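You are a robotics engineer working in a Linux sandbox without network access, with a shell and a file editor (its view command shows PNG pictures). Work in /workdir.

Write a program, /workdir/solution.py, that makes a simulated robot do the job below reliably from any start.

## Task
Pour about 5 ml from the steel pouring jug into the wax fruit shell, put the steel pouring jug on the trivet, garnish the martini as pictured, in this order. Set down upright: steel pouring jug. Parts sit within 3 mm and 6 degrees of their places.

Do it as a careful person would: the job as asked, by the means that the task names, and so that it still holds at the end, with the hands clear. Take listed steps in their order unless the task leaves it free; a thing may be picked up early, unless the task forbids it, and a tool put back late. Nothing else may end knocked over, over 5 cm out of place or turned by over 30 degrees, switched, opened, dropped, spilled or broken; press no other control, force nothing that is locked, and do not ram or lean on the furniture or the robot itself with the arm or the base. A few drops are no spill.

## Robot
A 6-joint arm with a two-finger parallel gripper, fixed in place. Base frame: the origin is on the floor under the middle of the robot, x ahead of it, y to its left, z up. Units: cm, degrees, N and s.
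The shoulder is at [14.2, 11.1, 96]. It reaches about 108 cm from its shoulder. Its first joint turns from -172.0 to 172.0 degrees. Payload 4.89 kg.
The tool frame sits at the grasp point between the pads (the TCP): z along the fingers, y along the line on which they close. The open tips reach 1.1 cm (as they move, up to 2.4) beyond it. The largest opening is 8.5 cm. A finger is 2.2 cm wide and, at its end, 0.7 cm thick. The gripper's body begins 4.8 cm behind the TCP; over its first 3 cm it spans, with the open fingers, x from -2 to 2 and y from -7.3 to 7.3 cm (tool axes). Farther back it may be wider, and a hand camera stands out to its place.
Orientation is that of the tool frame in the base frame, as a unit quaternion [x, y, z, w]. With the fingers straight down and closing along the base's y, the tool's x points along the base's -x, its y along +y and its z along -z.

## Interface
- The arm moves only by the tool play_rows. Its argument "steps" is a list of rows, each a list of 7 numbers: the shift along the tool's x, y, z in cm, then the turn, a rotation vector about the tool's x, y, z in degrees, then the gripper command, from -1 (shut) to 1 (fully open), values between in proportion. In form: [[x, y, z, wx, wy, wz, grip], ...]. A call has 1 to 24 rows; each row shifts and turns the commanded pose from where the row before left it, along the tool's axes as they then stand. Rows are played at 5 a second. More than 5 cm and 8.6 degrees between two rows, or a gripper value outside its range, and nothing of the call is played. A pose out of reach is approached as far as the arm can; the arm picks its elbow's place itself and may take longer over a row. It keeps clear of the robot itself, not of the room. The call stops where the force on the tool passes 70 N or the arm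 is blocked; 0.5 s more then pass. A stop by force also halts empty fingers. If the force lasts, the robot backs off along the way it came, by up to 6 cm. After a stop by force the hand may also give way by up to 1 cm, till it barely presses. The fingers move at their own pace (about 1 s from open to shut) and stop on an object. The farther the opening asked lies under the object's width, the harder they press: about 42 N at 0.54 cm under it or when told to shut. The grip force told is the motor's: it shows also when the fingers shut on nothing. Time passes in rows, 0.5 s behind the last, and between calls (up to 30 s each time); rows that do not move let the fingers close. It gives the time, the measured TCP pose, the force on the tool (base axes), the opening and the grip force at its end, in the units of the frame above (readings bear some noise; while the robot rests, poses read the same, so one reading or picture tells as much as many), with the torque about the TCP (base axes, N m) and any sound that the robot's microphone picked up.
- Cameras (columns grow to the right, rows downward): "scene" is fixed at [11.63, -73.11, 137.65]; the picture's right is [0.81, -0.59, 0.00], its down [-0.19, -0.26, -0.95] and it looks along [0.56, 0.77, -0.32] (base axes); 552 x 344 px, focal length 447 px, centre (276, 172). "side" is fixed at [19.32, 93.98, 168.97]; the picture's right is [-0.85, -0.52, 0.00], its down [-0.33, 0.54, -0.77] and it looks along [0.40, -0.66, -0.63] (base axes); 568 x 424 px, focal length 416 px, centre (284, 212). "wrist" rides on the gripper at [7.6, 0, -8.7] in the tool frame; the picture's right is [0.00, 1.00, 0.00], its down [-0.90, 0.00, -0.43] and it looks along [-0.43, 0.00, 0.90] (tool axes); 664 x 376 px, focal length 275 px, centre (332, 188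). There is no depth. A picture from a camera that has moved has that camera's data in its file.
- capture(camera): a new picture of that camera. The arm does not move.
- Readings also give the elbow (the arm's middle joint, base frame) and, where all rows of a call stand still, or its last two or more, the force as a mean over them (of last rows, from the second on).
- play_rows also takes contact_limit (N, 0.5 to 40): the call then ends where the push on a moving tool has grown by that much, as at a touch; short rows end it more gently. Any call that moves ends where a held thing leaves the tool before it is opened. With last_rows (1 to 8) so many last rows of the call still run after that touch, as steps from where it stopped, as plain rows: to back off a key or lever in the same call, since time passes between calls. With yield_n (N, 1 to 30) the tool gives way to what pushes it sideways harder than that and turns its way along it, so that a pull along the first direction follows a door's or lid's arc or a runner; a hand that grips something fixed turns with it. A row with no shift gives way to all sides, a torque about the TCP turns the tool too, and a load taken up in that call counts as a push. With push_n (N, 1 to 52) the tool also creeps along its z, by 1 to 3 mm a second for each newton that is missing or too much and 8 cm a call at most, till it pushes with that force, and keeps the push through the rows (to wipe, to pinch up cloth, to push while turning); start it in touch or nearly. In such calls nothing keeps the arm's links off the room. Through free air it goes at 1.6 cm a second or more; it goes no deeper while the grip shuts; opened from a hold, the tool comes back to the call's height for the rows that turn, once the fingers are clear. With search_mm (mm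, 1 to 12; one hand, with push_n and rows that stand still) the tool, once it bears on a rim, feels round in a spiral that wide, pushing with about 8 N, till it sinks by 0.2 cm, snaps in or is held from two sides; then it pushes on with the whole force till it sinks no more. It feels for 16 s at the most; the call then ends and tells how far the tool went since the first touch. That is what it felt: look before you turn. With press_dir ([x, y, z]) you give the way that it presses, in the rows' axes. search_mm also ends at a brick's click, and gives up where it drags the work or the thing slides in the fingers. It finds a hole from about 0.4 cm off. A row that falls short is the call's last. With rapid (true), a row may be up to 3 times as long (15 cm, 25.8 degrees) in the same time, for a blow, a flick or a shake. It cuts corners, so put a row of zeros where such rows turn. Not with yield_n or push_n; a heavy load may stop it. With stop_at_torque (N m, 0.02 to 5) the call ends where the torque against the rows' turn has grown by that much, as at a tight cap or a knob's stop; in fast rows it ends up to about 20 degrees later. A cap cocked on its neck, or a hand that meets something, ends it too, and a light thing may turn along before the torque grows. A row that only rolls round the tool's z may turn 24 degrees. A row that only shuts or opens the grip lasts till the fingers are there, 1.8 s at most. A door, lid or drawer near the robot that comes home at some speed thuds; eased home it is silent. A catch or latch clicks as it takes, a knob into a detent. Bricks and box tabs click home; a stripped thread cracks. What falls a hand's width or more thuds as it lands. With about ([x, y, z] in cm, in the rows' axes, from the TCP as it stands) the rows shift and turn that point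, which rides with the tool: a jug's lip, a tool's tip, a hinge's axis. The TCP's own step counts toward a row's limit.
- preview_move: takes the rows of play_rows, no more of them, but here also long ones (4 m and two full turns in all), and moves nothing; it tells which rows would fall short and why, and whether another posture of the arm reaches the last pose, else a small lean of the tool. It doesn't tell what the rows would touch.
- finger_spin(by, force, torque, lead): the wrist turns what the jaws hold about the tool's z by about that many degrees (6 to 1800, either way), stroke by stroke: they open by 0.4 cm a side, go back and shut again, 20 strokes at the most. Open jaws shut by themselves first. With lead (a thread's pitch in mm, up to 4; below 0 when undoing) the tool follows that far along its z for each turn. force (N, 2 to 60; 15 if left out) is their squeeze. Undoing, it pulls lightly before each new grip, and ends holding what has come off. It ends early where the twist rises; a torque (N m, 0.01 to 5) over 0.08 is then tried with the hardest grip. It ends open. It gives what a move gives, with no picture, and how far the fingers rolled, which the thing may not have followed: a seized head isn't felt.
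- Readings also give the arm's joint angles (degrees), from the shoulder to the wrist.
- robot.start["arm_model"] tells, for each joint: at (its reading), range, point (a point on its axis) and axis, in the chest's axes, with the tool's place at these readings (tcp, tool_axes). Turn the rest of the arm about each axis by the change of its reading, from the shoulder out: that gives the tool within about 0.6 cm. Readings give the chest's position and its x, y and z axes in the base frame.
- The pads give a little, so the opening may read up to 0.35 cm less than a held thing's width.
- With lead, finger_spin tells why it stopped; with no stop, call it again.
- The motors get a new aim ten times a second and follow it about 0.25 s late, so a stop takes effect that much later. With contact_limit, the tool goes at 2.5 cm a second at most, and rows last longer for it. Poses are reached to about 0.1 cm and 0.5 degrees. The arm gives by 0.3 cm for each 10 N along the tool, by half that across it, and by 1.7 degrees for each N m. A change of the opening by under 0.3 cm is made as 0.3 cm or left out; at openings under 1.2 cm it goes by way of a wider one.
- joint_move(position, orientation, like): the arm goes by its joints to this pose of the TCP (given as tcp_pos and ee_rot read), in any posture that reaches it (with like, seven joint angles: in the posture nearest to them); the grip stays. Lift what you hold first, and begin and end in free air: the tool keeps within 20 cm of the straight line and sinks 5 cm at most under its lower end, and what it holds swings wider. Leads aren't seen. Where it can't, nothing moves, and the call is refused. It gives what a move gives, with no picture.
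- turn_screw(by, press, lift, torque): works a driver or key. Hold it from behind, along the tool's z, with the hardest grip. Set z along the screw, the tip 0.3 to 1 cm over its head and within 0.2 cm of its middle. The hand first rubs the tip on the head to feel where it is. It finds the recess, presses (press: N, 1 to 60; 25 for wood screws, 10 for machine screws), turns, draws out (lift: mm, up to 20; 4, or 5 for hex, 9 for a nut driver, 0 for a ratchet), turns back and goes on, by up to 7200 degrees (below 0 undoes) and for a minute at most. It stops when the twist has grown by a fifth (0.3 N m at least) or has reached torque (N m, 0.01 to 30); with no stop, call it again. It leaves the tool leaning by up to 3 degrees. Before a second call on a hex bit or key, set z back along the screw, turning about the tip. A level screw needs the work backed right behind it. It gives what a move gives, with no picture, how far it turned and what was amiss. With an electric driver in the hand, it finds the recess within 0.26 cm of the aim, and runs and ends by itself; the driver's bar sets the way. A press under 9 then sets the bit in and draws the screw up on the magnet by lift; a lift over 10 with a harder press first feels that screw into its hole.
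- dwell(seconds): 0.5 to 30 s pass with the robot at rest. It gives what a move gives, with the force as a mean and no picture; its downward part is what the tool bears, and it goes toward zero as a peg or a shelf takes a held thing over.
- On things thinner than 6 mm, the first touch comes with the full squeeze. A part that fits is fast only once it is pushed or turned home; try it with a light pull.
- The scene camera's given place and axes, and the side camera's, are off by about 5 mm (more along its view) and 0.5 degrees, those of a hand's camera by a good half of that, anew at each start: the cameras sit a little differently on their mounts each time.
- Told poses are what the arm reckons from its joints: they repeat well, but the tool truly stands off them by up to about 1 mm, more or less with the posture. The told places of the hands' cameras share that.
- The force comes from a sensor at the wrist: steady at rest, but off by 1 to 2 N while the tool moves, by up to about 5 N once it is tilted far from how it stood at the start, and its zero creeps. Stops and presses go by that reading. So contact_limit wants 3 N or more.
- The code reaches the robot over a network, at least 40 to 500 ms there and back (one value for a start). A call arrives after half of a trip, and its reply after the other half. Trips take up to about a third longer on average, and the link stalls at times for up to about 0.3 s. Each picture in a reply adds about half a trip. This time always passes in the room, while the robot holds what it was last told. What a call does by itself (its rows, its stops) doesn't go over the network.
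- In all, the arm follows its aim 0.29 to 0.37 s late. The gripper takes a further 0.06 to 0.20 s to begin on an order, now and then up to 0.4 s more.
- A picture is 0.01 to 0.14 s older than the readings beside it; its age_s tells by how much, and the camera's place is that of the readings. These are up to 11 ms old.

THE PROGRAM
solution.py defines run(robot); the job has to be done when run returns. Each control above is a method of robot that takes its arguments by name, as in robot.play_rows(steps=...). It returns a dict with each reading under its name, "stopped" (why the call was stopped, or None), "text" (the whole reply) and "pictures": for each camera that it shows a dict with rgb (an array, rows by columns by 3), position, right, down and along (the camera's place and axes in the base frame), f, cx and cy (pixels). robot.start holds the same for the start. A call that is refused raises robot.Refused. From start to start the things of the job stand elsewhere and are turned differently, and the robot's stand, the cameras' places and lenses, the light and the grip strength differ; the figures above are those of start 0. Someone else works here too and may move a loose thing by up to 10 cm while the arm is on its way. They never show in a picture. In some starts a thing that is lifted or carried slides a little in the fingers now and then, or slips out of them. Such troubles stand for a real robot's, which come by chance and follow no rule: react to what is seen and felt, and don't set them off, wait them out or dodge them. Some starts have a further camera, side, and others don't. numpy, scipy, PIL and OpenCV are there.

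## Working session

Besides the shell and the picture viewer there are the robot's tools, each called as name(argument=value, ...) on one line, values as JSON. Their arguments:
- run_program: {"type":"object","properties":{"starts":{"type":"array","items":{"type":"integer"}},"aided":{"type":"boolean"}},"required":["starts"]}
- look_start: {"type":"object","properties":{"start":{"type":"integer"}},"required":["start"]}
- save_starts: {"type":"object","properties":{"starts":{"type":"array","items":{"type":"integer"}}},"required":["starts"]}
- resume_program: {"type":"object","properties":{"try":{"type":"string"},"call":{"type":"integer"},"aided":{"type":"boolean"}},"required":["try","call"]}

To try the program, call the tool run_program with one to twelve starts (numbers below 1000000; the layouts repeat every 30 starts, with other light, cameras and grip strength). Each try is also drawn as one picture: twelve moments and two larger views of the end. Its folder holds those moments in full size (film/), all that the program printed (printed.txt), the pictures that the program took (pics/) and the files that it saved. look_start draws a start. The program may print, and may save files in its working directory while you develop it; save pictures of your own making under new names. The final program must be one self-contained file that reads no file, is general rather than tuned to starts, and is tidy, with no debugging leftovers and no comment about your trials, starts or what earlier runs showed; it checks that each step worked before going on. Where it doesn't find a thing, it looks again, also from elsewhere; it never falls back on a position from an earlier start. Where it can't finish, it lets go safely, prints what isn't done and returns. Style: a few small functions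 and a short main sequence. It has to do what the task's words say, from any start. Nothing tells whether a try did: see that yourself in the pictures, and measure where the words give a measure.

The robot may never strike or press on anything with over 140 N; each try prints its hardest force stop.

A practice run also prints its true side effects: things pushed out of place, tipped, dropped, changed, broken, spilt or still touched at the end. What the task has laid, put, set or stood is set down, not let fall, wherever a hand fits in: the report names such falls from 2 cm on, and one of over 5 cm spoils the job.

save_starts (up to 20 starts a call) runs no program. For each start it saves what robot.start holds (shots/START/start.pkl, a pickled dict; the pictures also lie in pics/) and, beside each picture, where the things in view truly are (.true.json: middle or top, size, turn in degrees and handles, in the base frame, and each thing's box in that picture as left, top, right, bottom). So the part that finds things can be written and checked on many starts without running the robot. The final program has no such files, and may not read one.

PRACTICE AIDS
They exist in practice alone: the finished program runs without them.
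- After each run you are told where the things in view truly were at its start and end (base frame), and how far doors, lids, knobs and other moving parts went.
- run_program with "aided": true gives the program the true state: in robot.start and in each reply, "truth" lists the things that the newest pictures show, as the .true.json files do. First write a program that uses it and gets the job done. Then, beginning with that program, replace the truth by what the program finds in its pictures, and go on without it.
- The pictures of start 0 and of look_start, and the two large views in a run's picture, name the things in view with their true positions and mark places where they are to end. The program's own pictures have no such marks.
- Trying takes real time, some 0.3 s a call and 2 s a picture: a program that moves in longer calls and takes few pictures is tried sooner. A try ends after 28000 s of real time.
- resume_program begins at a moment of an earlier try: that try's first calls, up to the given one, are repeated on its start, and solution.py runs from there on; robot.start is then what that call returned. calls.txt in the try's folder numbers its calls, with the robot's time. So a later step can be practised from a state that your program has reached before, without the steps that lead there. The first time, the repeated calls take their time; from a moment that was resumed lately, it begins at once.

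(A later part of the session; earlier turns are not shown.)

```bash
cd /workdir && wc -l src/*.py && cat src/10_geom.py src/20_arm.py
```

```text
  102 src/10_geom.py
  110 src/20_arm.py
  186 src/25_vision.py
  198 src/30_things.py
  141 src/40_hand.py
  168 src/50_find.py
  254 src/60_place.py
  110 src/70_pour.py
   30 src/80_main.py
 1299 total
import contextlib
import copy
import functools
import itertools
from dataclasses import dataclass

import cv2
import numpy as np
from scipy import ndimage, optimize
from scipy.spatial.transform import Rotation

# ---------------------------------------------------------------- geometry (cm, degrees, 4 x 4 poses)

X, Y, Z = np.eye(3)


def unit(v):
    v = np.asarray(v, float)
    return v / np.maximum(np.linalg.norm(v, axis=-1, keepdims=True), 1e-9)


def pose(p=(0, 0, 0), R=np.eye(3)):
    T = np.eye(4)
    T[:3, :3], T[:3, 3] = R, p
    return T


def shift(x=0., y=0., z=0.):
    return pose((x, y, z))


def turn(axis, degrees=1.):
    return pose(R=cv2.Rodrigues(np.radians(np.asarray(axis, float) * degrees))[0])


def nudge(step):
    """The pose of a shift followed by a rotation vector."""
    return pose(step[:3]) @ turn(step[3:6])


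def step_of(T):
    return np.r_[T[:3, 3], Rotation.from_matrix(T[:3, :3]).as_rotvec(degrees=True)]


def inv(T):
    return pose(-T[:3, :3].T @ T[:3, 3], T[:3, :3].T)


def apply(T, points):
    return np.asarray(points, float) @ T[:3, :3].T + T[:3, 3]


def wrap(angle, period=360.):
    return (angle + period / 2) % period - period / 2


def bearing(v):
    return np.degrees(np.arctan2(v[1], v[0]))


def tilt_of(T):
    return np.degrees(np.arccos(np.clip(T[2, 2], -1, 1)))


def ring(radius, z=0., centre=(0, 0), n=48):
    a = np.linspace(0, 2 * np.pi, n, endpoint=False)
    return np.c_[centre[0] + radius * np.cos(a), centre[1] + radius * np.sin(a), np.full(n, z)]


def lathe(*profile, n=32):
    """Rings of the given (radius, z)."""
    return np.vstack([ring(radius, z, n=n) for radius, z in profile])


def block(xs, ys, zs):
    return np.array(list(itertools.product(xs, ys, zs)), float)


def balls(a, b, radius, end_radius=None):
    """A row of spheres (x, y, z, r) from a to b."""
    n = int(np.linalg.norm(np.subtract(b, a)) / max(radius, .5)) + 2
    return np.linspace([*a, radius], [*b, end_radius or radius], n)


def carried(T, spheres):
    return np.c_[apply(T, spheres[:, :3]), spheres[:, 3]]


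def line(A, B, pace=1., extra_turn=0., eased=False):
    """Poses from A to B, one for each row; the turn about the vertical may go the other way round."""
    q = Rotation.from_matrix((B @ inv(A))[:3, :3]).as_quat()
    spin = wrap(2 * np.degrees(np.arctan2(q[2], q[3]))) + extra_turn
    rest = step_of(inv(turn(Z, spin) @ A) @ B)[3:]
    rows = max(np.linalg.norm((B - A)[:3, 3]) / 4.5, np.hypot(spin, np.linalg.norm(rest)) / 7.6) / pace
    shares = np.linspace(0, 1, int(rows * (1.6 if eased else 1)) + 2)[1:]
    return [pose(A[:3, 3] + s * (B - A)[:3, 3], (turn(Z, spin * s) @ A @ turn(rest, s))[:3, :3])
            for s in (np.sin(shares * np.pi / 2) ** 2 if eased else shares)]


def apart(A, B):
    """The distance and the angle between two poses."""
    return np.linalg.norm(step_of(inv(A) @ B).reshape(2, 3), axis=1)


# ---------------------------------------------------------------- the arm's build

SHOULDER, UPPER_ARM, FOREARM, WRIST_SIDE, WRIST_STEP, HAND = np.array([6., 0, 96]), 42.5, 39.2, 13.4, 10., 24.2
JOINT_RANGE = np.array([[-160, -80, 16, -58, 16, -168], [160, 100, 152, 250, 164, 168]])
FULL_OPEN, TABLE = 8.5, 90.
FINGERS_DOWN = turn(Y, 180)


def joints(T):
    """The joint angles for a tool pose, elbow up; None if it is out of reach."""
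    w = T[:3, 3] - HAND * T[:3, 2] - SHOULDER
    if np.hypot(w[0], w[1]) < 22:
        return None
    base = np.arctan2(w[1], w[0]) - np.arcsin(WRIST_SIDE / np.hypot(w[0], w[1]))
    c, s = np.cos(base), np.sin(base)
    x, z, w = np.array([T[:3, 0], T[:3, 2], w]) @ [[c, -s, 0], [s, c, 0], [0, 0, 1]]
    pitch = np.arctan2(-z[0], -z[2])
    u = np.array([np.cos(pitch), 0, -np.sin(pitch)])
    j = w - WRIST_STEP * u
    c = (j[0] ** 2 + j[2] ** 2 - UPPER_ARM ** 2 - FOREARM ** 2) / (2 * UPPER_ARM * FOREARM)
    if abs(c) > 1:
        return None
    elbow = np.arccos(c)
    lift = np.arctan2(j[0], j[2]) - np.arctan2(FOREARM * np.sin(elbow), UPPER_ARM + FOREARM * c)
    roll = np.arctan2(np.linalg.det([x, u, z]), -x @ u)
    q = np.degrees([base, lift, elbow, lift + elbow - pitch, np.arccos(np.clip(z[1], -1, 1)), roll])
    return q if ((q > JOINT_RANGE[0]) & (q < JOINT_RANGE[1])).all() else None


def effort(A, B):
    """How far the joints turn between two tool poses, in whole turns."""
    a, b = joints(A), joints(B)
    return 1. if a is None or b is None else abs(a - b).max() / 360


def links(q):
    """The poses of the elbow and of the first wrist joint."""
    elbow = pose(SHOULDER) @ turn(Z, q[0]) @ turn(Y, q[1]) @ shift(z=UPPER_ARM) @ turn(Y, q[2])
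    return elbow, elbow @ shift(z=FOREARM) @ turn(Y, -q[3])


def tip_reach(opening):
    """How far the finger tips lie beyond the TCP."""
    return np.sqrt(5.7 ** 2 - (opening / 2 - .6) ** 2) - 3.3


FOREARM_BALLS = balls((0, .7, 0), (0, .7, FOREARM), 6.5, 5.5)
WRIST_BALLS = np.vstack([balls((0, -1, 0), (0, WRIST_SIDE, 0), 5.5), balls((-3, WRIST_SIDE, 0), (WRIST_STEP, WRIST_SIDE, 0), 5.3)])
BODY_BALLS = np.vstack([balls((0, 0, -12), (0, 0, -27), 4.4), balls((0, -2, -6.8), (0, 2, -6.8), 2.4),
                        balls((-4.4, 0, -9.9), (-4.4, 0, -11), 2.2), balls((4, 0, -12), (7, 0, -10.5), 1.2),
                        balls((8.2, -.6, -10.1), (8.2, .6, -10.1), 2.3)])


@functools.cache
def hand_balls(opening):
    tip, y = tip_reach(opening), opening / 2
    finger = np.vstack([balls((x, y + .38, tip - .38), (x, y + .55, tip - 3.6), .4, .58) for x in (-.7, .7)] +
                       [balls((x, y + 1.3, tip - 4.6), (x, y * .55 + 3.4, tip - 6.2), 1.3) for x in (-.8, .8)] +
                       [balls((0, y * .55 + 3.6, tip - 6.4), (0, y * .2 + 4.8, -8.6), 1.9)] +
                       [balls((x, y + .8, tip - 4.8), (x, 1.3, -7.5), 1.) for x in (-1, 1)])
    return np.vstack([BODY_BALLS, finger, finger * [1, -1, 1, 1]])


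def slab(half_x, half_y, bottom, top, centre=(0, 0)):
    return [*centre, half_x, half_y, .01, .01, bottom, top]


def cone(bottom_radius, top_radius, bottom, top, centre=(0, 0)):
    return [*centre, 0, 0, bottom_radius, top_radius, bottom, top]


def skin(solids):
    """Points on slabs and cones, as spheres of no size."""
    rings = [(ring(r0 + s * (r1 - r0), z0 + s * (z1 - z0), n=16 if r1 > 1 else 5), a, b, x, y)
             for x, y, a, b, r0, r1, z0, z1 in solids for s in np.linspace(0, 1, int((z1 - z0) / 2.5) + 2)]
    points = np.vstack([p + np.sign(p) * [a, b, 0] + [x, y, 0] for p, a, b, x, y in rings])
    return np.c_[points, np.zeros(len(points))]


class Space:
    """The table and the solids on it, given as (pose, solids) pairs."""

    def __init__(self, placed, table=TABLE):
        self.table = table
        frames = np.array([inv(T @ shift(*solid[:2])) for T, solids in placed for solid in solids]).reshape(-1, 4, 4)
        self.turns, self.shifts = frames[:, :3, :3], frames[:, :3, 3:]
        self.sizes = np.reshape([solid[2:] for _, solids in placed for solid in solids], (-1, 6)).T[:, :, None]

    def gap(self, spheres):
        x, y, z = (self.turns @ spheres[:, :3].T + self.shifts).transpose(1, 0, 2)
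        a, b, r0, r1, z0, z1 = self.sizes
        level, flare = z.clip(z0, z1), (r1 - r0) / (z1 - z0)
        side = (np.hypot((abs(x) - a).clip(0), (abs(y) - b).clip(0)) - r0 - flare * (level - z0)) / np.hypot(1, flare)
        distance = np.hypot(side.clip(0), z - level).min(0, initial=99)
        return (np.minimum(distance, spheres[:, 2] - self.table) - spheres[:, 3]).min()

    def room(self, T, opening, load=np.zeros((0, 4))):
        """How clear of the solids the arm and its load are at a tool pose; -9 if the robot can't take it."""
        q = joints(T)
        if q is None:
            return -9.
        elbow, wrist = links(q)
        hand = carried(T, np.vstack([hand_balls(round(opening, 1)), load]))
        x, y, z = apply(inv(elbow), hand[:, :3]).T
        from_forearm = (np.sqrt(x ** 2 + y ** 2 + (z - z.clip(0, FOREARM)) ** 2) - hand[:, 3]).min()
        if from_forearm < 5.5 or apply(elbow, WRIST_SIDE * Y)[0] < -12:
            return -9.
        return self.gap(np.vstack([carried(elbow, FOREARM_BALLS), carried(wrist, WRIST_BALLS), hand]))
```

```bash
cd /workdir && cat src/25_vision.py
```

```text
# ---------------------------------------------------------------- pictures and outline fitting

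MOUNT = pose((7.62, 0, -8.64), np.array([[0, 1, 0], [-.9028, 0, -.4301], [-.4301, 0, .9028]]).T)
SHADES = dict(  # weights of the logarithms of red, green and blue
    dark=(-.33, -.33, -.33), light=(.33, .33, .33), pale=(-.6, .1, .9), grey=(-1.1, 0, 1.3), steel=(-1, -.2, .7), black=(-.6, -.3, .3),
    pink=(1.6, -3.4, 1.8), mint=(-1.2, 1.9, -.6), green=(-.9, 1.3, -.4), yellow=(.5, .5, -1), red=(.9, -.9, 0), brown=(.1, -.9, .3),
    violet=(.3, -1.5, 1.2), straw=(-2.4, 3.3, -.7))


def sample(image, uv):
    """Interpolated picture values at pixel places of any shape."""
    flat = uv.reshape(-1, 2).astype(np.float32)
    padded = np.vstack([flat, np.zeros((512 - len(flat) % 512, 2), np.float32)]).reshape(-1, 512, 2)
    values = cv2.remap(image, padded, None, cv2.INTER_LINEAR, borderMode=cv2.BORDER_REPLICATE)
    return values.reshape(-1, *image.shape[2:])[:len(flat)].reshape(uv.shape[:-1] + image.shape[2:])


def told_tool(picture):
    """The tool pose that goes with a wrist picture."""
    axes = np.array([picture["right"], picture["down"], picture["along"]]).T
    return pose(picture["position"], Rotation.from_matrix(axes).as_matrix()) @ inv(MOUNT)


def finger_pieces(opening):
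    """Convex pieces that cover the fingers in a wrist picture."""
    tip, y = tip_reach(opening), opening / 2
    pad = block((-1.12, 1.12), (y, y + .75), (tip - 3.8, tip))
    back = np.vstack([block((-.8, .8), (y + .7, y + 1.3), (tip - 4, tip - .6)), block((-1, 1), (y, y + 2.4), (tip - 5, tip - 3.8))])
    link = np.vstack([block((-2, 2), (y + .2, y + 2.9), (tip - 5.5, tip - 3.7)), block((-2, 2), (y * .4, y * .5 + 5.2), (-7.4, -6))])
    body = block((-2, 2), (-4, 4), (-7.4, -4.8))
    return [piece * [1, side, 1] for piece in (pad, back, link) for side in (1, -1)] + [body]


class View:
    """A wrist picture, the pose of the tool that took it and the mask of what the hand leaves free."""

    def __init__(self, picture, tool, opening, mount):
        self.tool, self.f, self.centre = tool, picture["f"], np.array([picture["cx"], picture["cy"]]) - .5
        self.log, self.shades, self.floor = np.log(picture["rgb"].astype(np.float32) + 12), {}, 0.
        self.remount(mount)
        self.free = np.pad(np.ones(np.subtract(self.log.shape[:2], 6), np.float32), 3)
        self.free = self.behind(tool, finger_pieces(opening)).free

    def remount(self, mount):
        self.mount, self.camera = mount, self.tool @ mount

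    def behind(self, T, pieces):
        """The same view without what some convex pieces hide."""
        view, cover = copy.copy(self), np.zeros_like(self.free)
        for piece in pieces:
            cv2.fillConvexPoly(cover, cv2.convexHull(self.project(apply(T, piece)).round().astype(np.int32)), 1)
        view.free = self.free * (1 - cv2.dilate(cover, np.ones((5, 5))))
        return view

    def project(self, points, camera=None):
        q = apply(inv(self.camera if camera is None else camera), points)
        return q[..., :2] / np.maximum(q[..., 2:], .5) * self.f + self.centre

    def shade(self, name, blur=.7):
        key = name.strip("±_"), blur
        if key not in self.shades:
            self.shades[key] = cv2.GaussianBlur(self.log @ np.float32(SHADES[key[0]]), None, blur)
        return self.shades[key]


def moved(T, looks):
    return [(shade, [apply(T, piece) for piece in pieces]) for shade, pieces in looks]


def outline(view, T, pieces, spacing, covers):
    """Points (in the thing's frame), outward picture normals and pixels along the outline of a union of convex pieces."""
    hulls, points, normals, owners = [], [], [], []
    for k, piece in enumerate([*pieces, *covers]):
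        uv = view.project(apply(T, piece)).astype(np.float32)
        order = cv2.convexHull(uv, returnPoints=False)[:, 0]
        order = np.r_[order, order[0]]
        sides = np.diff(uv[order], axis=0)
        run = np.r_[0, np.cumsum(np.linalg.norm(sides, axis=1))]
        at = np.linspace(0, run[-1], int(np.clip(run[-1] / spacing, 8, 300)), endpoint=False) + 1e-3
        side_normals = unit(sides[:, ::-1] * [1, -1])
        hulls.append((side_normals, np.sum(side_normals * uv[order[:-1]], 1)))
        points.append(np.array([np.interp(at, run, c) for c in piece[order].T]).T)
        normals.append(side_normals[np.searchsorted(run, at).clip(1, len(sides)) - 1])
        owners.append(np.full(len(at), k))
    points, normals, owners = map(np.concatenate, (points, normals, owners))
    uv = view.project(apply(T, points))
    shown = (owners < len(pieces)) & (apply(T, points)[:, 2] > view.floor)
    for k, (side_normals, offsets) in enumerate(hulls):
        shown &= (owners == k) | ((uv @ side_normals.T - offsets).max(1) > .3)
    return points[shown], normals[shown], uv[shown]


def edges(view, T, looks, spacing=2.5, masked=True):
    """For each look (shade, pieces) of a thing that shows: its number, its shade and its outline.

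    A shade with ± may be stronger or weaker than its background; one with _ lies behind the first look."""
    for k, (shade, pieces) in enumerate(looks):
        found = outline(view, T, pieces, spacing, looks[0][1] * ("_" in shade))
        shown = sample(view.free, found[2]) > (.9 if masked else -1)
        if shown.sum() > 2:
            yield k, shade, *(part[shown] for part in found)


def edge_offsets(view, shade, normals, uv, reach):
    """How far along each normal the nearest strong edge lies, and how clear it is (0 to 1)."""
    steps = np.arange(-reach - 1, reach + 1.01, .5)
    places = uv[:, None] + steps[:, None] * normals[:, None]
    profile = ndimage.uniform_filter1d(sample(view.shade(shade), places), 3, axis=0, mode="nearest")
    drop = (profile[:, :-4] - profile[:, 4:]) * (sample(view.free, places[:, 2:-2]) > .9)
    drop, steps = abs(drop) if "±" in shade else drop, steps[2:-2]
    best = (drop * np.exp(-.5 * (steps / reach) ** 2))[:, 1:-1].argmax(1) + 1
    left, peak, right = (drop[np.arange(len(uv)), best + k] for k in (-1, 0, 1))
    fine = .25 * (right - left) / np.maximum(2 * peak - left - right, 1e-6)
    return steps[best] + fine.clip(-.5, .5), np.clip(peak / .12 - .15, 0, 1) * (abs(fine) < .5)


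def motion(project):
    """Pixel motion per unit of each of the six pose steps."""
    return (np.stack([project(D) for D in SMALL_STEPS], -1) - project(np.eye(4))[..., None]) * 1e2


SMALL_STEPS = [nudge(step) for step in np.eye(6) * 1e-2]


def refine(looks, T, views, slack, reaches=(5, 4, 3, 2, 2), mount_slack=None):
    """Fit a thing's pose to the edges in the views; slack is how far it may move along and about its own axes.

    With mount_slack the views' camera may move on the hand, too. Gives the share of the outline on edges and the pose."""
    start, mount, swell = T, views[0].mount, np.eye(len(looks))
    prior = 1 / np.maximum(np.r_[slack, mount_slack or [0] * 6, [.15] * len(looks)], 1e-4) ** 2
    for reach in reaches:
        rows, found = [], []
        for view in views:
            for k, shade, points, normals, uv in edges(view, T, looks):
                by_thing = motion(lambda D: view.project(apply(T @ D, points)))
                by_mount = motion(lambda D: view.project(apply(T, points), view.tool @ D @ view.mount)) if mount_slack else 0 * by_thing
                rows.append(np.c_[np.einsum("nk,nkj->nj", normals, np.dstack([by_thing, by_mount])), swell[[k] * len(uv)]])
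                found.append(edge_offsets(view, shade, normals, uv, reach))
        if not rows:
            return 0., start
        rows, (offsets, clear) = np.vstack(rows), np.hstack(found)
        so_far = np.r_[step_of(inv(start) @ T), step_of(views[0].mount @ inv(mount)), [0] * len(looks)]
        step = np.zeros(len(prior))
        for scale in reach * np.array([.7, .5, .4, .35, .35]):
            weights = clear / (1 + ((offsets - rows @ step) / scale) ** 2) ** 2
            step = np.linalg.solve(rows.T * weights @ rows + np.diag(prior), rows.T @ (weights * offsets) - prior * so_far)
        T = T @ nudge(step[:6])
        for view in views if mount_slack else ():
            view.remount(nudge(step[6:12]) @ view.mount)
    return np.sum(clear * (abs(offsets - rows @ step) < 1.2)) / (len(clear) + 15), T


def scan(looks, T, views, offsets, blur):
    """Score a pose at each world offset by the edges along its outline. Gives the best score and pose."""
    total, count = np.zeros((2, len(offsets)))
    for view in views:
        if sample(view.free, view.project(apply(T, looks[0][1][0]).mean(0) + offsets)).any() or len(views) < 4:
            for _, shade, points, normals, _ in edges(view, T, looks, 3 * blur, masked=False):
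                uv, image = view.project(apply(T, points) + offsets[:, None]), view.shade(shade, blur * .7)
                drop, seen = sample(image, uv - blur * normals) - sample(image, uv + blur * normals), sample(view.free, uv)
                total += (np.tanh((abs(drop) - .03 if "±" in shade else drop) / .15) * seen).sum(1)
                count += seen.sum(1) * .8 + .2 * len(points)
    scores = total / (count + 15)
    return scores.max(), pose(offsets[scores.argmax()]) @ T


def best(scored, count=1):
    return sorted(scored, key=lambda pair: -pair[0])[:count]


def lattice(reach, step, axes=(X, Y)):
    """Offsets within a reach along some axes."""
    steps = np.array(list(itertools.product(np.arange(-(reach // step), reach // step + 1) * step, repeat=len(axes))))
    return steps[np.linalg.norm(steps, axis=1) <= reach] @ np.array(axes)


def mount_by_pads(view):
    """The camera's place on the hand, from where it sees the open pads."""
    face = np.array([[x * side, 4.29, z] for x, z in ((1.12, -2.7), (1.12, .7), (.79, 1.11)) for side in (1, -1)])
    pad = np.vstack([face, face + [0, .11, 0]])
    looks, bare = [("dark", [pad, pad * [1, -1, 1]])], copy.copy(view)
    bare.free = np.float32(np.indices(view.free.shape)[0] < view.project(apply(view.tool, [1.1, 4.3, -2.1]))[1])
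    guess = scan(looks, view.tool, [bare], lattice(1.1, .15, (X, Y, Z)), 2)[1]
    return inv(refine(looks, guess, [bare], [.3, .3, .3, 0, 0, 0])[1]) @ view.tool @ view.mount
```

```bash
cd /workdir && cat src/30_things.py src/40_hand.py
```

```text
# ---------------------------------------------------------------- the things, each in a frame at the middle of its foot

@dataclass(eq=False)
class Thing:
    name: str
    solids: list                # slabs and cones that cover it
    middle: tuple = (0, 0, 0)   # the point to look at
    looks: list = ()            # (shade, convex pieces) pairs
    side_looks: list = ()       # the same when it lies or is seen from the side, where they differ
    held_looks: list = ()       # the same when it is in the hand
    yaws: list = (0,)           # the turns that tell its upright poses apart
    falls: list = ()            # the ways it lies when it has fallen over
    slack: tuple = (0, 0, 5)    # how freely it tilts and turns when upright
    play: tuple = ()            # how freely it then shifts and turns between the pads
    sunk: float = 0.            # how much of its foot a slot may hide
    size: float = 2.            # about half its width
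    grips: list = ()            # (cost, tool pose, width)
    seat: "Seat" = None         # where it belongs
    seated: bool = False
    place: np.ndarray = None    # its pose in the room or, once seated, on its base
    sure: bool = False          # whether a close look has borne the pose out

    @property
    def pose(self):
        return self.seat.base.pose @ self.place if self.seated else self.place

    @pose.setter
    def pose(self, T):
        self.place = inv(self.seat.base.pose) @ T if self.seated else T

    def mark_seated(self, seated):
        T, self.seated = self.pose, seated
        self.pose = T

    def centre(self):
        return apply(self.pose, self.middle)

    def pieces(self):
        return [skin([solid])[:, :3] for solid in self.solids]


@dataclass
class Seat:
    base: Thing
    mouth: np.ndarray       # a thing's pose on the base as it begins to enter
    depth: float
    period: int = 15        # the turn after which it sits the same
    askew: float = 0.       # the cost of setting it down at other turns; 0 if it doesn't go in then
    look: tuple = ()        # the shade and the outline of a close-fitting hole, on the base
    radius: float = 0.      # that of a wide, round foot that goes into it
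    lean: np.ndarray = None  # how the thing leans as it is let go, if not upright

    def pose(self, yaw=0., height=0.):
        """The thing's pose at a height over its seat."""
        return self.base.pose @ self.mouth @ turn(Z, yaw) @ shift(z=height - self.depth) @ (np.eye(4) if self.lean is None else self.lean)

    def yaws(self):
        misses = {yaw: abs(wrap(yaw, self.period)) for yaw in ALL_ROUND}
        return [(self.askew * (miss > 0) * (1 + miss / 90), yaw) for yaw, miss in misses.items() if self.askew or not miss]


def grips(point, width, azimuths, leans, *depths, ideal=0.):
    """Ways to hold a thing with the finger tips a depth beyond a point, deep ones preferred; a positive lean raises the camera."""
    return [(abs(lean - ideal) / 40 + 3 * (max(depths) - depth),
             pose(point) @ turn(Z, azimuth) @ FINGERS_DOWN @ turn(Y, lean) @ shift(z=depth - tip_reach(width)), width)
            for azimuth in azimuths for lean in leans for depth in depths]


def petals(count, foot, reach, top):
    oval = ring(1, n=14)
    along = (1 + oval[:, 0]) / 2
    petal = np.c_[.1 + (reach - .1) * along, .54 * oval[:, 1], foot + (top - foot) * along]
    return [apply(turn(Z, 360 / count * k), petal) for k in range(count)]


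def swirl_lobes():
    profile = (1.53, 0), (1.7, .3), (1.66, .85), (1.18, 1.38), (.3, 2), (0, 2), (0, 0)
    lobe = np.array([apply(turn(Z, angle - 13 * z), [radius * share, 0, z])
                     for radius, z in profile for angle, share in ((-22.5, .83), (-8, .96), (0, 1), (8, .96), (22.5, .83))])
    return [apply(turn(Z, 45 * k), lobe) for k in range(8)]


def uneven_ring(radii, z):
    return ring(np.interp(np.linspace(0, len(radii), 48, endpoint=False), range(len(radii)), radii, period=len(radii)), z)


def rounded_plate(half_x, half_y, radius, z):
    corner = ring(radius, z, n=24)
    return corner + np.sign(corner[:, :2].round(6)) @ [[half_x - radius, 0, 0], [0, half_y - radius, 0]]


ALL_ROUND = range(0, 360, 15)
LIP = np.array([6., 0, 15.5])
BOARD_TOP, GARNISH_TOP, MARTINI_TOP, TRIVET_TOP, WICK_TOP = 1.8, 1.4, 15.9, 1.8, 8.4
JUG_RIM = "steel", [np.vstack([ring(5.2, 15.5, n=96), LIP + [0, .33, 0], LIP - [0, .33, 0]])]
MARTINI_FOOT = [("light", [ring(3.41, .22, n=64)]), ("±light", [lathe((3.7, 0), (3.7, .16), n=64)])]
MARTINI_BOWL = [("yellow", [lathe((.55, 9), (3.9, 13.95))]), ("_grey", [lathe((3.9, 13.95), (4.7, MARTINI_TOP - .1))])]
SIGN_SLOT = "dark", [block((4.88, 10.14), (-4.4, -3.98), [BOARD_TOP - .09])]
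STRAW_HOLE = "dark", [ring(.38, MARTINI_TOP - .04, (-1.2, 2.8), 16)]
LIME_SLOT = "dark", [block((-2.88, -2.12), (-2.47, .47), [MARTINI_TOP - .04])]
SHELL_WALL = np.array([2.1, 2.04, 2, 2.1, 2.07, 2.22, 2.23, 2.05, 2.15, 2.16, 2.17, 2.11, 2.15, 2.17, 2.17, 2.13])
SHELL_MOUTH = np.array([1.47, 1.47, 1.42, 1.42, 1.47, 1.42, 1.26, 1.5, 1.43, 1.35, 1.34, 1.35, 1.35, 1.41, 1.41, 1.45])

jug = Thing(
    "steel pouring jug", [cone(5.2, 5.2, 0, 15.5), cone(.5, 1.4, 12.5, 15.5, (4.6, 0)), slab(2.3, 1.2, 3.2, 14.3, (-7.4, 0))], (0, 0, 15.5),
    [JUG_RIM, ("±steel", [np.array([[x, y, z] for x, z in ((-5.6, 13.8), (-7.4, 14.25), (-8.9, 13)) for y in (-1.2, 1.2)])])],
    held_looks=[JUG_RIM, ("yellow", [ring(4.95, .9)])], yaws=range(0, 360, 6), play=(.15, .05, .1, 1, 1.5, 2), size=6,
    grips=[grip for side in (1, -1) for grip in grips(apply(turn(Z, side * 133), (5.1, 0, 13.8)), .6, [side * 223], [30], 1.9)])
shell = Thing(
    "wax fruit shell", [cone(1.7, 2.2, 0, 2.1)], (0, 0, 2),
    [("grey", [np.vstack([uneven_ring(SHELL_WALL * share, z) for share, z in ((.75, .2), (.91, .8), (1, 1.5), (1, 1.98))])]),
     ("dark", [uneven_ring(SHELL_MOUTH, 2.07)])],
    yaws=range(0, 360, 20), grips=grips((0, 0, 1.5), 4.2, ALL_ROUND, (0, -10, 10), .3))
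trivet = Thing("trivet", [cone(9, 9, 0, TRIVET_TOP)], (0, 0, TRIVET_TOP), [("steel", [lathe((8.9, .9), (8.9, TRIVET_TOP))])], slack=(0, 0, 0), size=9)
board = Thing(
    "serving board", [slab(12, 7, 0, BOARD_TOP)], (0, 0, BOARD_TOP),
    [("±brown", [rounded_plate(12, 7, 1.5, BOARD_TOP - .07)]), ("dark", [ring(.24, BOARD_TOP - .09, (.82, -4.03), 16)]), SIGN_SLOT],
    yaws=range(0, 360, 4), size=10)
martini = Thing(
    "martini candle",
    [cone(3.7, 3.7, 0, .4), cone(.4, .4, 0, 9), cone(.7, 3.8, 8.7, 13.5), cone(3.8, 4.85, 13.5, 16.4), cone(.1, .1, 16, 17.1)], (0, 0, 14),
    [("light", [ring(4.5, MARTINI_TOP)]), LIME_SLOT, STRAW_HOLE, ("±dark", [ring(1.6, MARTINI_TOP - .04, (2.4, 0))]),
     ("_yellow", [lathe((.7, 9), (3.87, 13.8))])],
    MARTINI_BOWL, MARTINI_FOOT, range(0, 360, 10), [turn(Y, 86)], play=(.03, .02, .03, .2, 1, .2), size=5,
    grips=grips((0, 0, 6), .76, ALL_ROUND, (-56, -62, -68, 70, 80, 90), 1.5, ideal=-64))
shot = Thing(
    "shot glass candle", [cone(1.85, 2.15, 0, 5.75), cone(.1, .1, 5.7, WICK_TOP)], (0, 0, 4.5),
    [("pink", [ring(2.06, 5.7)]), ("_pink", [lathe((1.78, .84), (2.04, 5.4))]), ("mint", [lathe((.105, 5.9), (.105, WICK_TOP - .04), n=8)])],
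    [("pink", [lathe((1.78, .84), (2.08, 5.7))])],
    falls=[turn(Y, 86)], slack=(.3, .3, 0), size=2.5, grips=grips((0, 0, 4.6), 4.2, ALL_ROUND, (0, -20, 20, -45, 45, -60, 60, 72, 82), 1.1))
swirl = Thing(
    "wax cream swirl", [cone(1.6, 1.6, 0, .9), cone(1.6, .3, .9, 2)], (0, 0, 1), [("pale", swirl_lobes()), ("dark", [ring(.17, 1.92, n=12)])],
    yaws=(0, 15, 30), falls=[turn(Y, 35) @ turn(Z, roll) for roll in (0, 22)], grips=grips((0, 0, .6), 3.3, ALL_ROUND, (0, -10, 10, -20, 20, -35, 35, -50, 50), .35, .1))
blossom = Thing(
    "wax jasmine blossom", [cone(.17, .17, 0, 2.6), cone(.4, 1.8, 2.6, 3.4), cone(1.8, 1.3, 3.4, 4)], (0, 0, 3),
    [("grey", petals(6, 2.7, 1.86, 3.45) + [lathe((.2, 2.85), (1.08, 3.8), n=12)]), ("_green", [lathe((.1, 0), (.16, .12), (.16, 2.55), n=12)]),
     ("yellow", [lathe((.37, 3.15), (.18, 3.6), n=12)])],
    yaws=range(0, 60, 15), falls=[turn(Y, tilt) @ turn(Z, roll) for tilt in (43, 65) for roll in (0, 30)], slack=(3, 3, 8), sunk=1.1,
    grips=grips((0, 0, 3.45), 3.5, ALL_ROUND, range(-60, 61, 15), .8, .5, ideal=-20))
sign = Thing(
    "name sign", [slab(2.5, .15, 0, 4)], (0, 0, 2.5), [("black", [block((-2.5, 2.5), (-.15, .15), (0, 4))])],
    yaws=range(0, 180, 12), falls=[turn(X, 90)], slack=(2, .5, 5), sunk=1., size=2.5, grips=grips((0, 0, 2.8), .3, (0, 180), (0, -15, 15, -30, 30), .7))
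lime = Thing(
    "wax lime slice", [slab(1.7, .3, 0, 3.4)], (0, 0, 1.7),
    [("green", [apply(shift(z=1.7) @ turn(X, 90), lathe((1.68, -.2), (1.68, .2), (1.45, -.36), (1.45, .36)))])],
    yaws=range(0, 180, 15), falls=[turn(X, 90)], slack=(2, 0, 5), sunk=.7, grips=grips((0, 0, 2.3), .6, (0, 180), (0, -15, 15, -30, 30), .6))
straw = Thing(
    "striped wax straw", [cone(.3, .3, 0, 8)], (0, 0, 5),
    [("violet", [lathe((.29, 0), (.29, 8), n=12)]), ("red", [lathe((.29, 7.3), (.29, 8), n=12)])],
    falls=[turn(Y, 90)], slack=(2, 2, 0), sunk=1.2, grips=grips((0, 0, 6.2), .6, ALL_ROUND, (0, -20, -45, 15), 1.4, ideal=-15))
garnish_board = Thing(
    "garnish board", [slab(12, 12, 0, GARNISH_TOP)], (0, 0, GARNISH_TOP), [("straw", [rounded_plate(12, 12, 1, GARNISH_TOP)])],
    yaws=range(0, 90, 4), size=12)
leaflet = Thing(
    "leaflet", [slab(7 - .22 * z, 21.2, z, z + 3, (7 + .22 * z, 0)) for z in range(0, 27, 3)], (1, 0, 2),
    [("pale", [apply(turn(Y, 24), block([0], (-21, 21), (0, 29.7)))])], yaws=range(-12, 13, 2), size=12)
workshop = Thing(  # the fittings round the work, from the trivet's place
    "workshop", [slab(13, 20, 0, 14, (11, -33)), slab(40, 20, 0, 3, (0, -30)), slab(10, 20, 0, 24, (24, -15)), slab(10, 99, 0, 80, (42, 50)),
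                 slab(7.5, 1.8, 0, 1.6, (.4, 32)), slab(11, 9, 0, 3, (1.5, 108)), slab(20, 20, 0, 16, (24, 137)), slab(20, 20, 0, 6, (9, 147))])

jug.seat = Seat(trivet, shift(z=TRIVET_TOP), 0)
martini.seat = Seat(board, shift(-6, 1, BOARD_TOP), .58, 360, 3, ("dark", [ring(3.8, BOARD_TOP - .15, (-6, 1), 64)]), 3.7)
shot.seat = Seat(board, shift(6, 3, BOARD_TOP), .7, look=("dark", [ring(1.9, BOARD_TOP - .15, (6, 3))]), radius=1.8)
swirl.seat = Seat(shot, shift(z=WICK_TOP), 2.8)
blossom.seat = Seat(board, shift(.82, -4.03, BOARD_TOP), 1.2, 60, .3, ("dark", [ring(.29, BOARD_TOP, (.82, -4.03), 16)]))
sign.seat = Seat(board, shift(7.51, -4.19, BOARD_TOP), 1., 180, look=SIGN_SLOT)
straw.seat = Seat(martini, shift(-1.2, 2.8, MARTINI_TOP), 1.9, look=STRAW_HOLE)
lime.seat = Seat(martini, shift(-2.5, -1, MARTINI_TOP) @ turn(Z, 90), .7, 180, look=LIME_SLOT)
shell.seat = Seat(martini, shift(2.4, 0, MARTINI_TOP), .3, 360, .2)
GARNISH = [martini, shot, swirl, blossom, sign, straw, lime, shell]
LOOSE = [jug, *GARNISH]
THINGS = LOOSE + [board, trivet, garnish_board, leaflet, workshop]
UNSEEN = [(shift(130, 0, TABLE), [slab(105, 200, 0, 19)])]    # where the tall things may be till they are found


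def space(*without):
    """What the arm must keep clear of."""
    return Space(placed(*without) + UNSEEN)


def placed(*without):
    return [(thing.pose, thing.solids) for thing in THINGS if thing.pose is not None and thing not in without]


def rested(thing, T):
    """A pose of a thing, raised or lowered onto what it would rest on there."""
    if tilt_of(T) > 15:
        lowest = apply(T, np.vstack(thing.pieces()))[:, 2].min()
        return shift(z=np.clip(lowest, TABLE - .2, TABLE + BOARD_TOP) - lowest) @ T
    level, foot = TABLE, np.array([[T[0, 3], T[1, 3], TABLE + .5, 0]])
    for base, top in ((garnish_board, GARNISH_TOP - thing.sunk), (board, BOARD_TOP), (trivet, TRIVET_TOP)) if thing.seat else ():
        if base.pose is not None and Space([(base.pose, base.solids)], 0).gap(foot) == 0:
            level = TABLE + top
    if thing.seat and thing.seat.base.pose is not None and np.linalg.norm((thing.seat.pose() - T)[:2, 3]) < 1.2:
        level = thing.seat.pose()[2, 3]
    return shift(z=level - T[2, 3]) @ T


# ---------------------------------------------------------------- moving and looking

class Trouble(Exception):
    """A step did not work."""


class Arm:
    """The robot, with what it holds (held), that thing's pose in the tool frame (hold) and the tool pose that took it (taken)."""

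    def __init__(self, robot):
        self.robot, self.asked, self.mount = robot, FULL_OPEN, MOUNT
        self.held = self.hold = self.taken = None
        self.note(robot.start)
        self.aim = self.tool
        self.picture_offset = pose((self.tool - told_tool(robot.start["pictures"]["wrist"]))[:3, 3])

    def note(self, reading):
        self.reading, self.opening = reading, float(np.clip(reading["opening"], 0, FULL_OPEN))
        self.tool = pose(reading["tcp_pos"], Rotation.from_quat(reading["ee_rot"]).as_matrix())

    def play(self, path, **options):
        """Follow a list of poses. Tells whether the arm came through without a stop."""
        for part in (path[i:i + 24] for i in range(0, len(path), 24)):
            rows = [[*map(float, step_of(inv(a) @ b)), self.asked / FULL_OPEN * 2 - 1] for a, b in zip([self.aim] + part, part)]
            self.note(self.robot.play_rows(steps=rows, **options))
            if self.reading["stopped"] or "out of reach" in self.reading["text"]:
                self.aim = self.tool
                return False
            lag = step_of(inv(part[-1]) @ self.tool)
            self.aim = part[-1] @ nudge(lag / 4 / max(1, np.linalg.norm(lag[:3])))
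        return True

    def move(self, T, pace=1., **options):
        return self.play(line(self.aim, T, pace, eased=True), **options)

    def grip(self, opening):
        self.asked = float(np.clip(opening, 0, FULL_OPEN))
        self.play([self.aim])

    def grips(self):
        return self.reading["gripper_force"] > 8 and self.opening > max(.1, self.asked + .1)

    def look(self):
        picture = self.robot.capture(camera="wrist")["pictures"]["wrist"]
        view = View(picture, self.picture_offset @ told_tool(picture), self.opening, self.mount)
        view.held, view.hold = self.held, self.hold
        return view

    def load(self):
        return carried(self.hold, skin(self.held.solids)) if self.held else np.zeros((0, 4))

    def travel(self, T, pace=1.):
        """Go to a pose by a way that is clear."""
        legs = route(self.aim, T, self.opening, self.load(), space(self.held), pace)
        if legs is None:
            raise Trouble("no clear way for the arm")
        if not all(self.play(part) for part in (legs if self.held else [sum(legs, [])])):
            raise Trouble("the arm was held up on its way")


def raised(T, back, height):
    """A pose drawn back and lifted, and brought nearer if it is out of easy reach then."""
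    T = T @ shift(z=-back)
    T, inward = shift(z=max(0, height - T[2, 3])) @ T, unit((SHOULDER - apply(T, -HAND * Z)) * [1, 1, 0])
    options = (pose(inward * way) @ T for way in range(0, 30, 2))
    return next((P for P in options if joints(P) is not None and joints(P)[2] > 28), T)


def detours(A, B, leg, tilting):
    """Lists of poses from A to B: plain ones first, then ones found by growing random ways out from both ends."""
    yield [A, B]
    for height, back in itertools.product((0, 101, 106, 112, 118), (0, 5, 11)):
        yield [A, raised(A, back, height), raised(B, back, height), B]
    dice, trees = np.random.default_rng(0), ([[A]], [[B]])
    for side in (0, 1) * 500:
        way, size = trees[side][int(len(trees[side]) * dice.random() ** .6)], dice.choice((2, 5, 9))
        twist = turn(dice.normal(size=3) * (tilting, tilting, 3) * size)
        T = pose(way[-1][:3, 3] + dice.normal((-.2, 0, .5 * (way[-1][2, 3] < 118)), 1) * size, (twist @ way[-1])[:3, :3])
        if leg(way[-1], T) is not None:
            trees[side].append(way + [T])
            other = min(trees[1 - side], key=lambda other: apart(other[-1], T) @ (1, .3))
            yield (way + [T] + other[::-1])[::1 - 2 * side]


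def route(A, B, opening, load, obstacles, pace):
    """Legs (lists of poses) of a clear way from A to B, or None."""
    ends, known = [obstacles.room(T, opening, load) - .15 for T in (A, B)], {}

    def clear(T):
        need = min(1.2, *(end + np.linalg.norm((T - P)[:3, 3]) / 12 for end, P in zip(ends, (A, B))))
        return obstacles.room(T, opening, load) > max(need, -5)

    def leg(a, b):
        key = a.tobytes() + b.tobytes()
        if key not in known:
            turns = (0, 360, -360) if effort(a, b) > .3 else (0,)
            known[key] = next((line(a, b, pace, extra, eased=len(load) > 0) * int(apart(a, b).max() > .01)
                               for extra in turns if all(map(clear, line(a, b, .6, extra)[::-1]))), None)
        return known[key]

    for way in detours(A, B, leg, len(load) == 0):
        if all(leg(a, b) is not None for a, b in itertools.pairwise(way)):
            legs = []
            while len(way) > 1:
                skip = next(k for k in range(len(way) - 1, 0, -1) if leg(way[0], way[k]) is not None)
                legs, way = legs + [leg(way[0], way[skip])], way[skip:]
            return legs


def viewpoints(arm, centre, distance, bearings, subject=None, azimuths=range(0, 360, 30)):
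    """Clear tool poses of one orientation that show a point at the given places in the picture (degrees right and down)."""
    obstacles, load, screens = space(arm.held), arm.load(), Space(placed(arm.held, subject, workshop))
    eyes = -apply(MOUNT, unit(np.c_[np.tan(np.radians(bearings)), np.ones(len(bearings))])[:, None] * (distance + np.c_[[0, 3, 7, 12, 20]]))
    options = []
    for azimuth, lean, sway in itertools.product(azimuths, (0, -20, 20, -40, 40), (0, -20, 20, -35, 35)):
        facing = pose(centre) @ turn(Z, azimuth) @ FINGERS_DOWN @ turn(Y, lean) @ turn(X, sway)
        cameras = apply(facing, eyes[:, 0] + MOUNT[:3, 3])
        hidden = np.mean([screens.gap(balls(centre + 2.5 * unit(camera - centre), camera, .8)) < 0 for camera in cameras])
        cost = 3 * effort(arm.aim, facing @ pose(eyes[0, 0])) + (abs(lean) + abs(sway)) / 50 + 4 * hidden
        options += [(cost + 1.3 * k, [facing @ pose(eye) for eye in eyes[:, k]]) for k in range(5)]
    for _, poses in sorted(options, key=lambda option: option[0]):
        if all(obstacles.room(T, arm.opening, load) > 1.2 for T in poses):
            return poses
    raise Trouble("no place to look from")


def views_from(arm, poses, pace=1.):
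    views = []
    for T in poses:
        arm.travel(T, pace)
        views.append(arm.look())
    return views


def views_on_arrival(arm, T, pace=1.):
    """Go to a pose, looking from both sides of it on the way and from the pose itself."""
    obstacles, load = space(arm.held), arm.load()
    sides = sorted((shift(z=1.5) @ T @ shift(-2, side) for side in (-6, 6)), key=lambda P: apart(arm.aim, P)[0])
    return views_from(arm, [P for P in sides if obstacles.room(P, arm.opening, load) > .8] + [T], pace)
```

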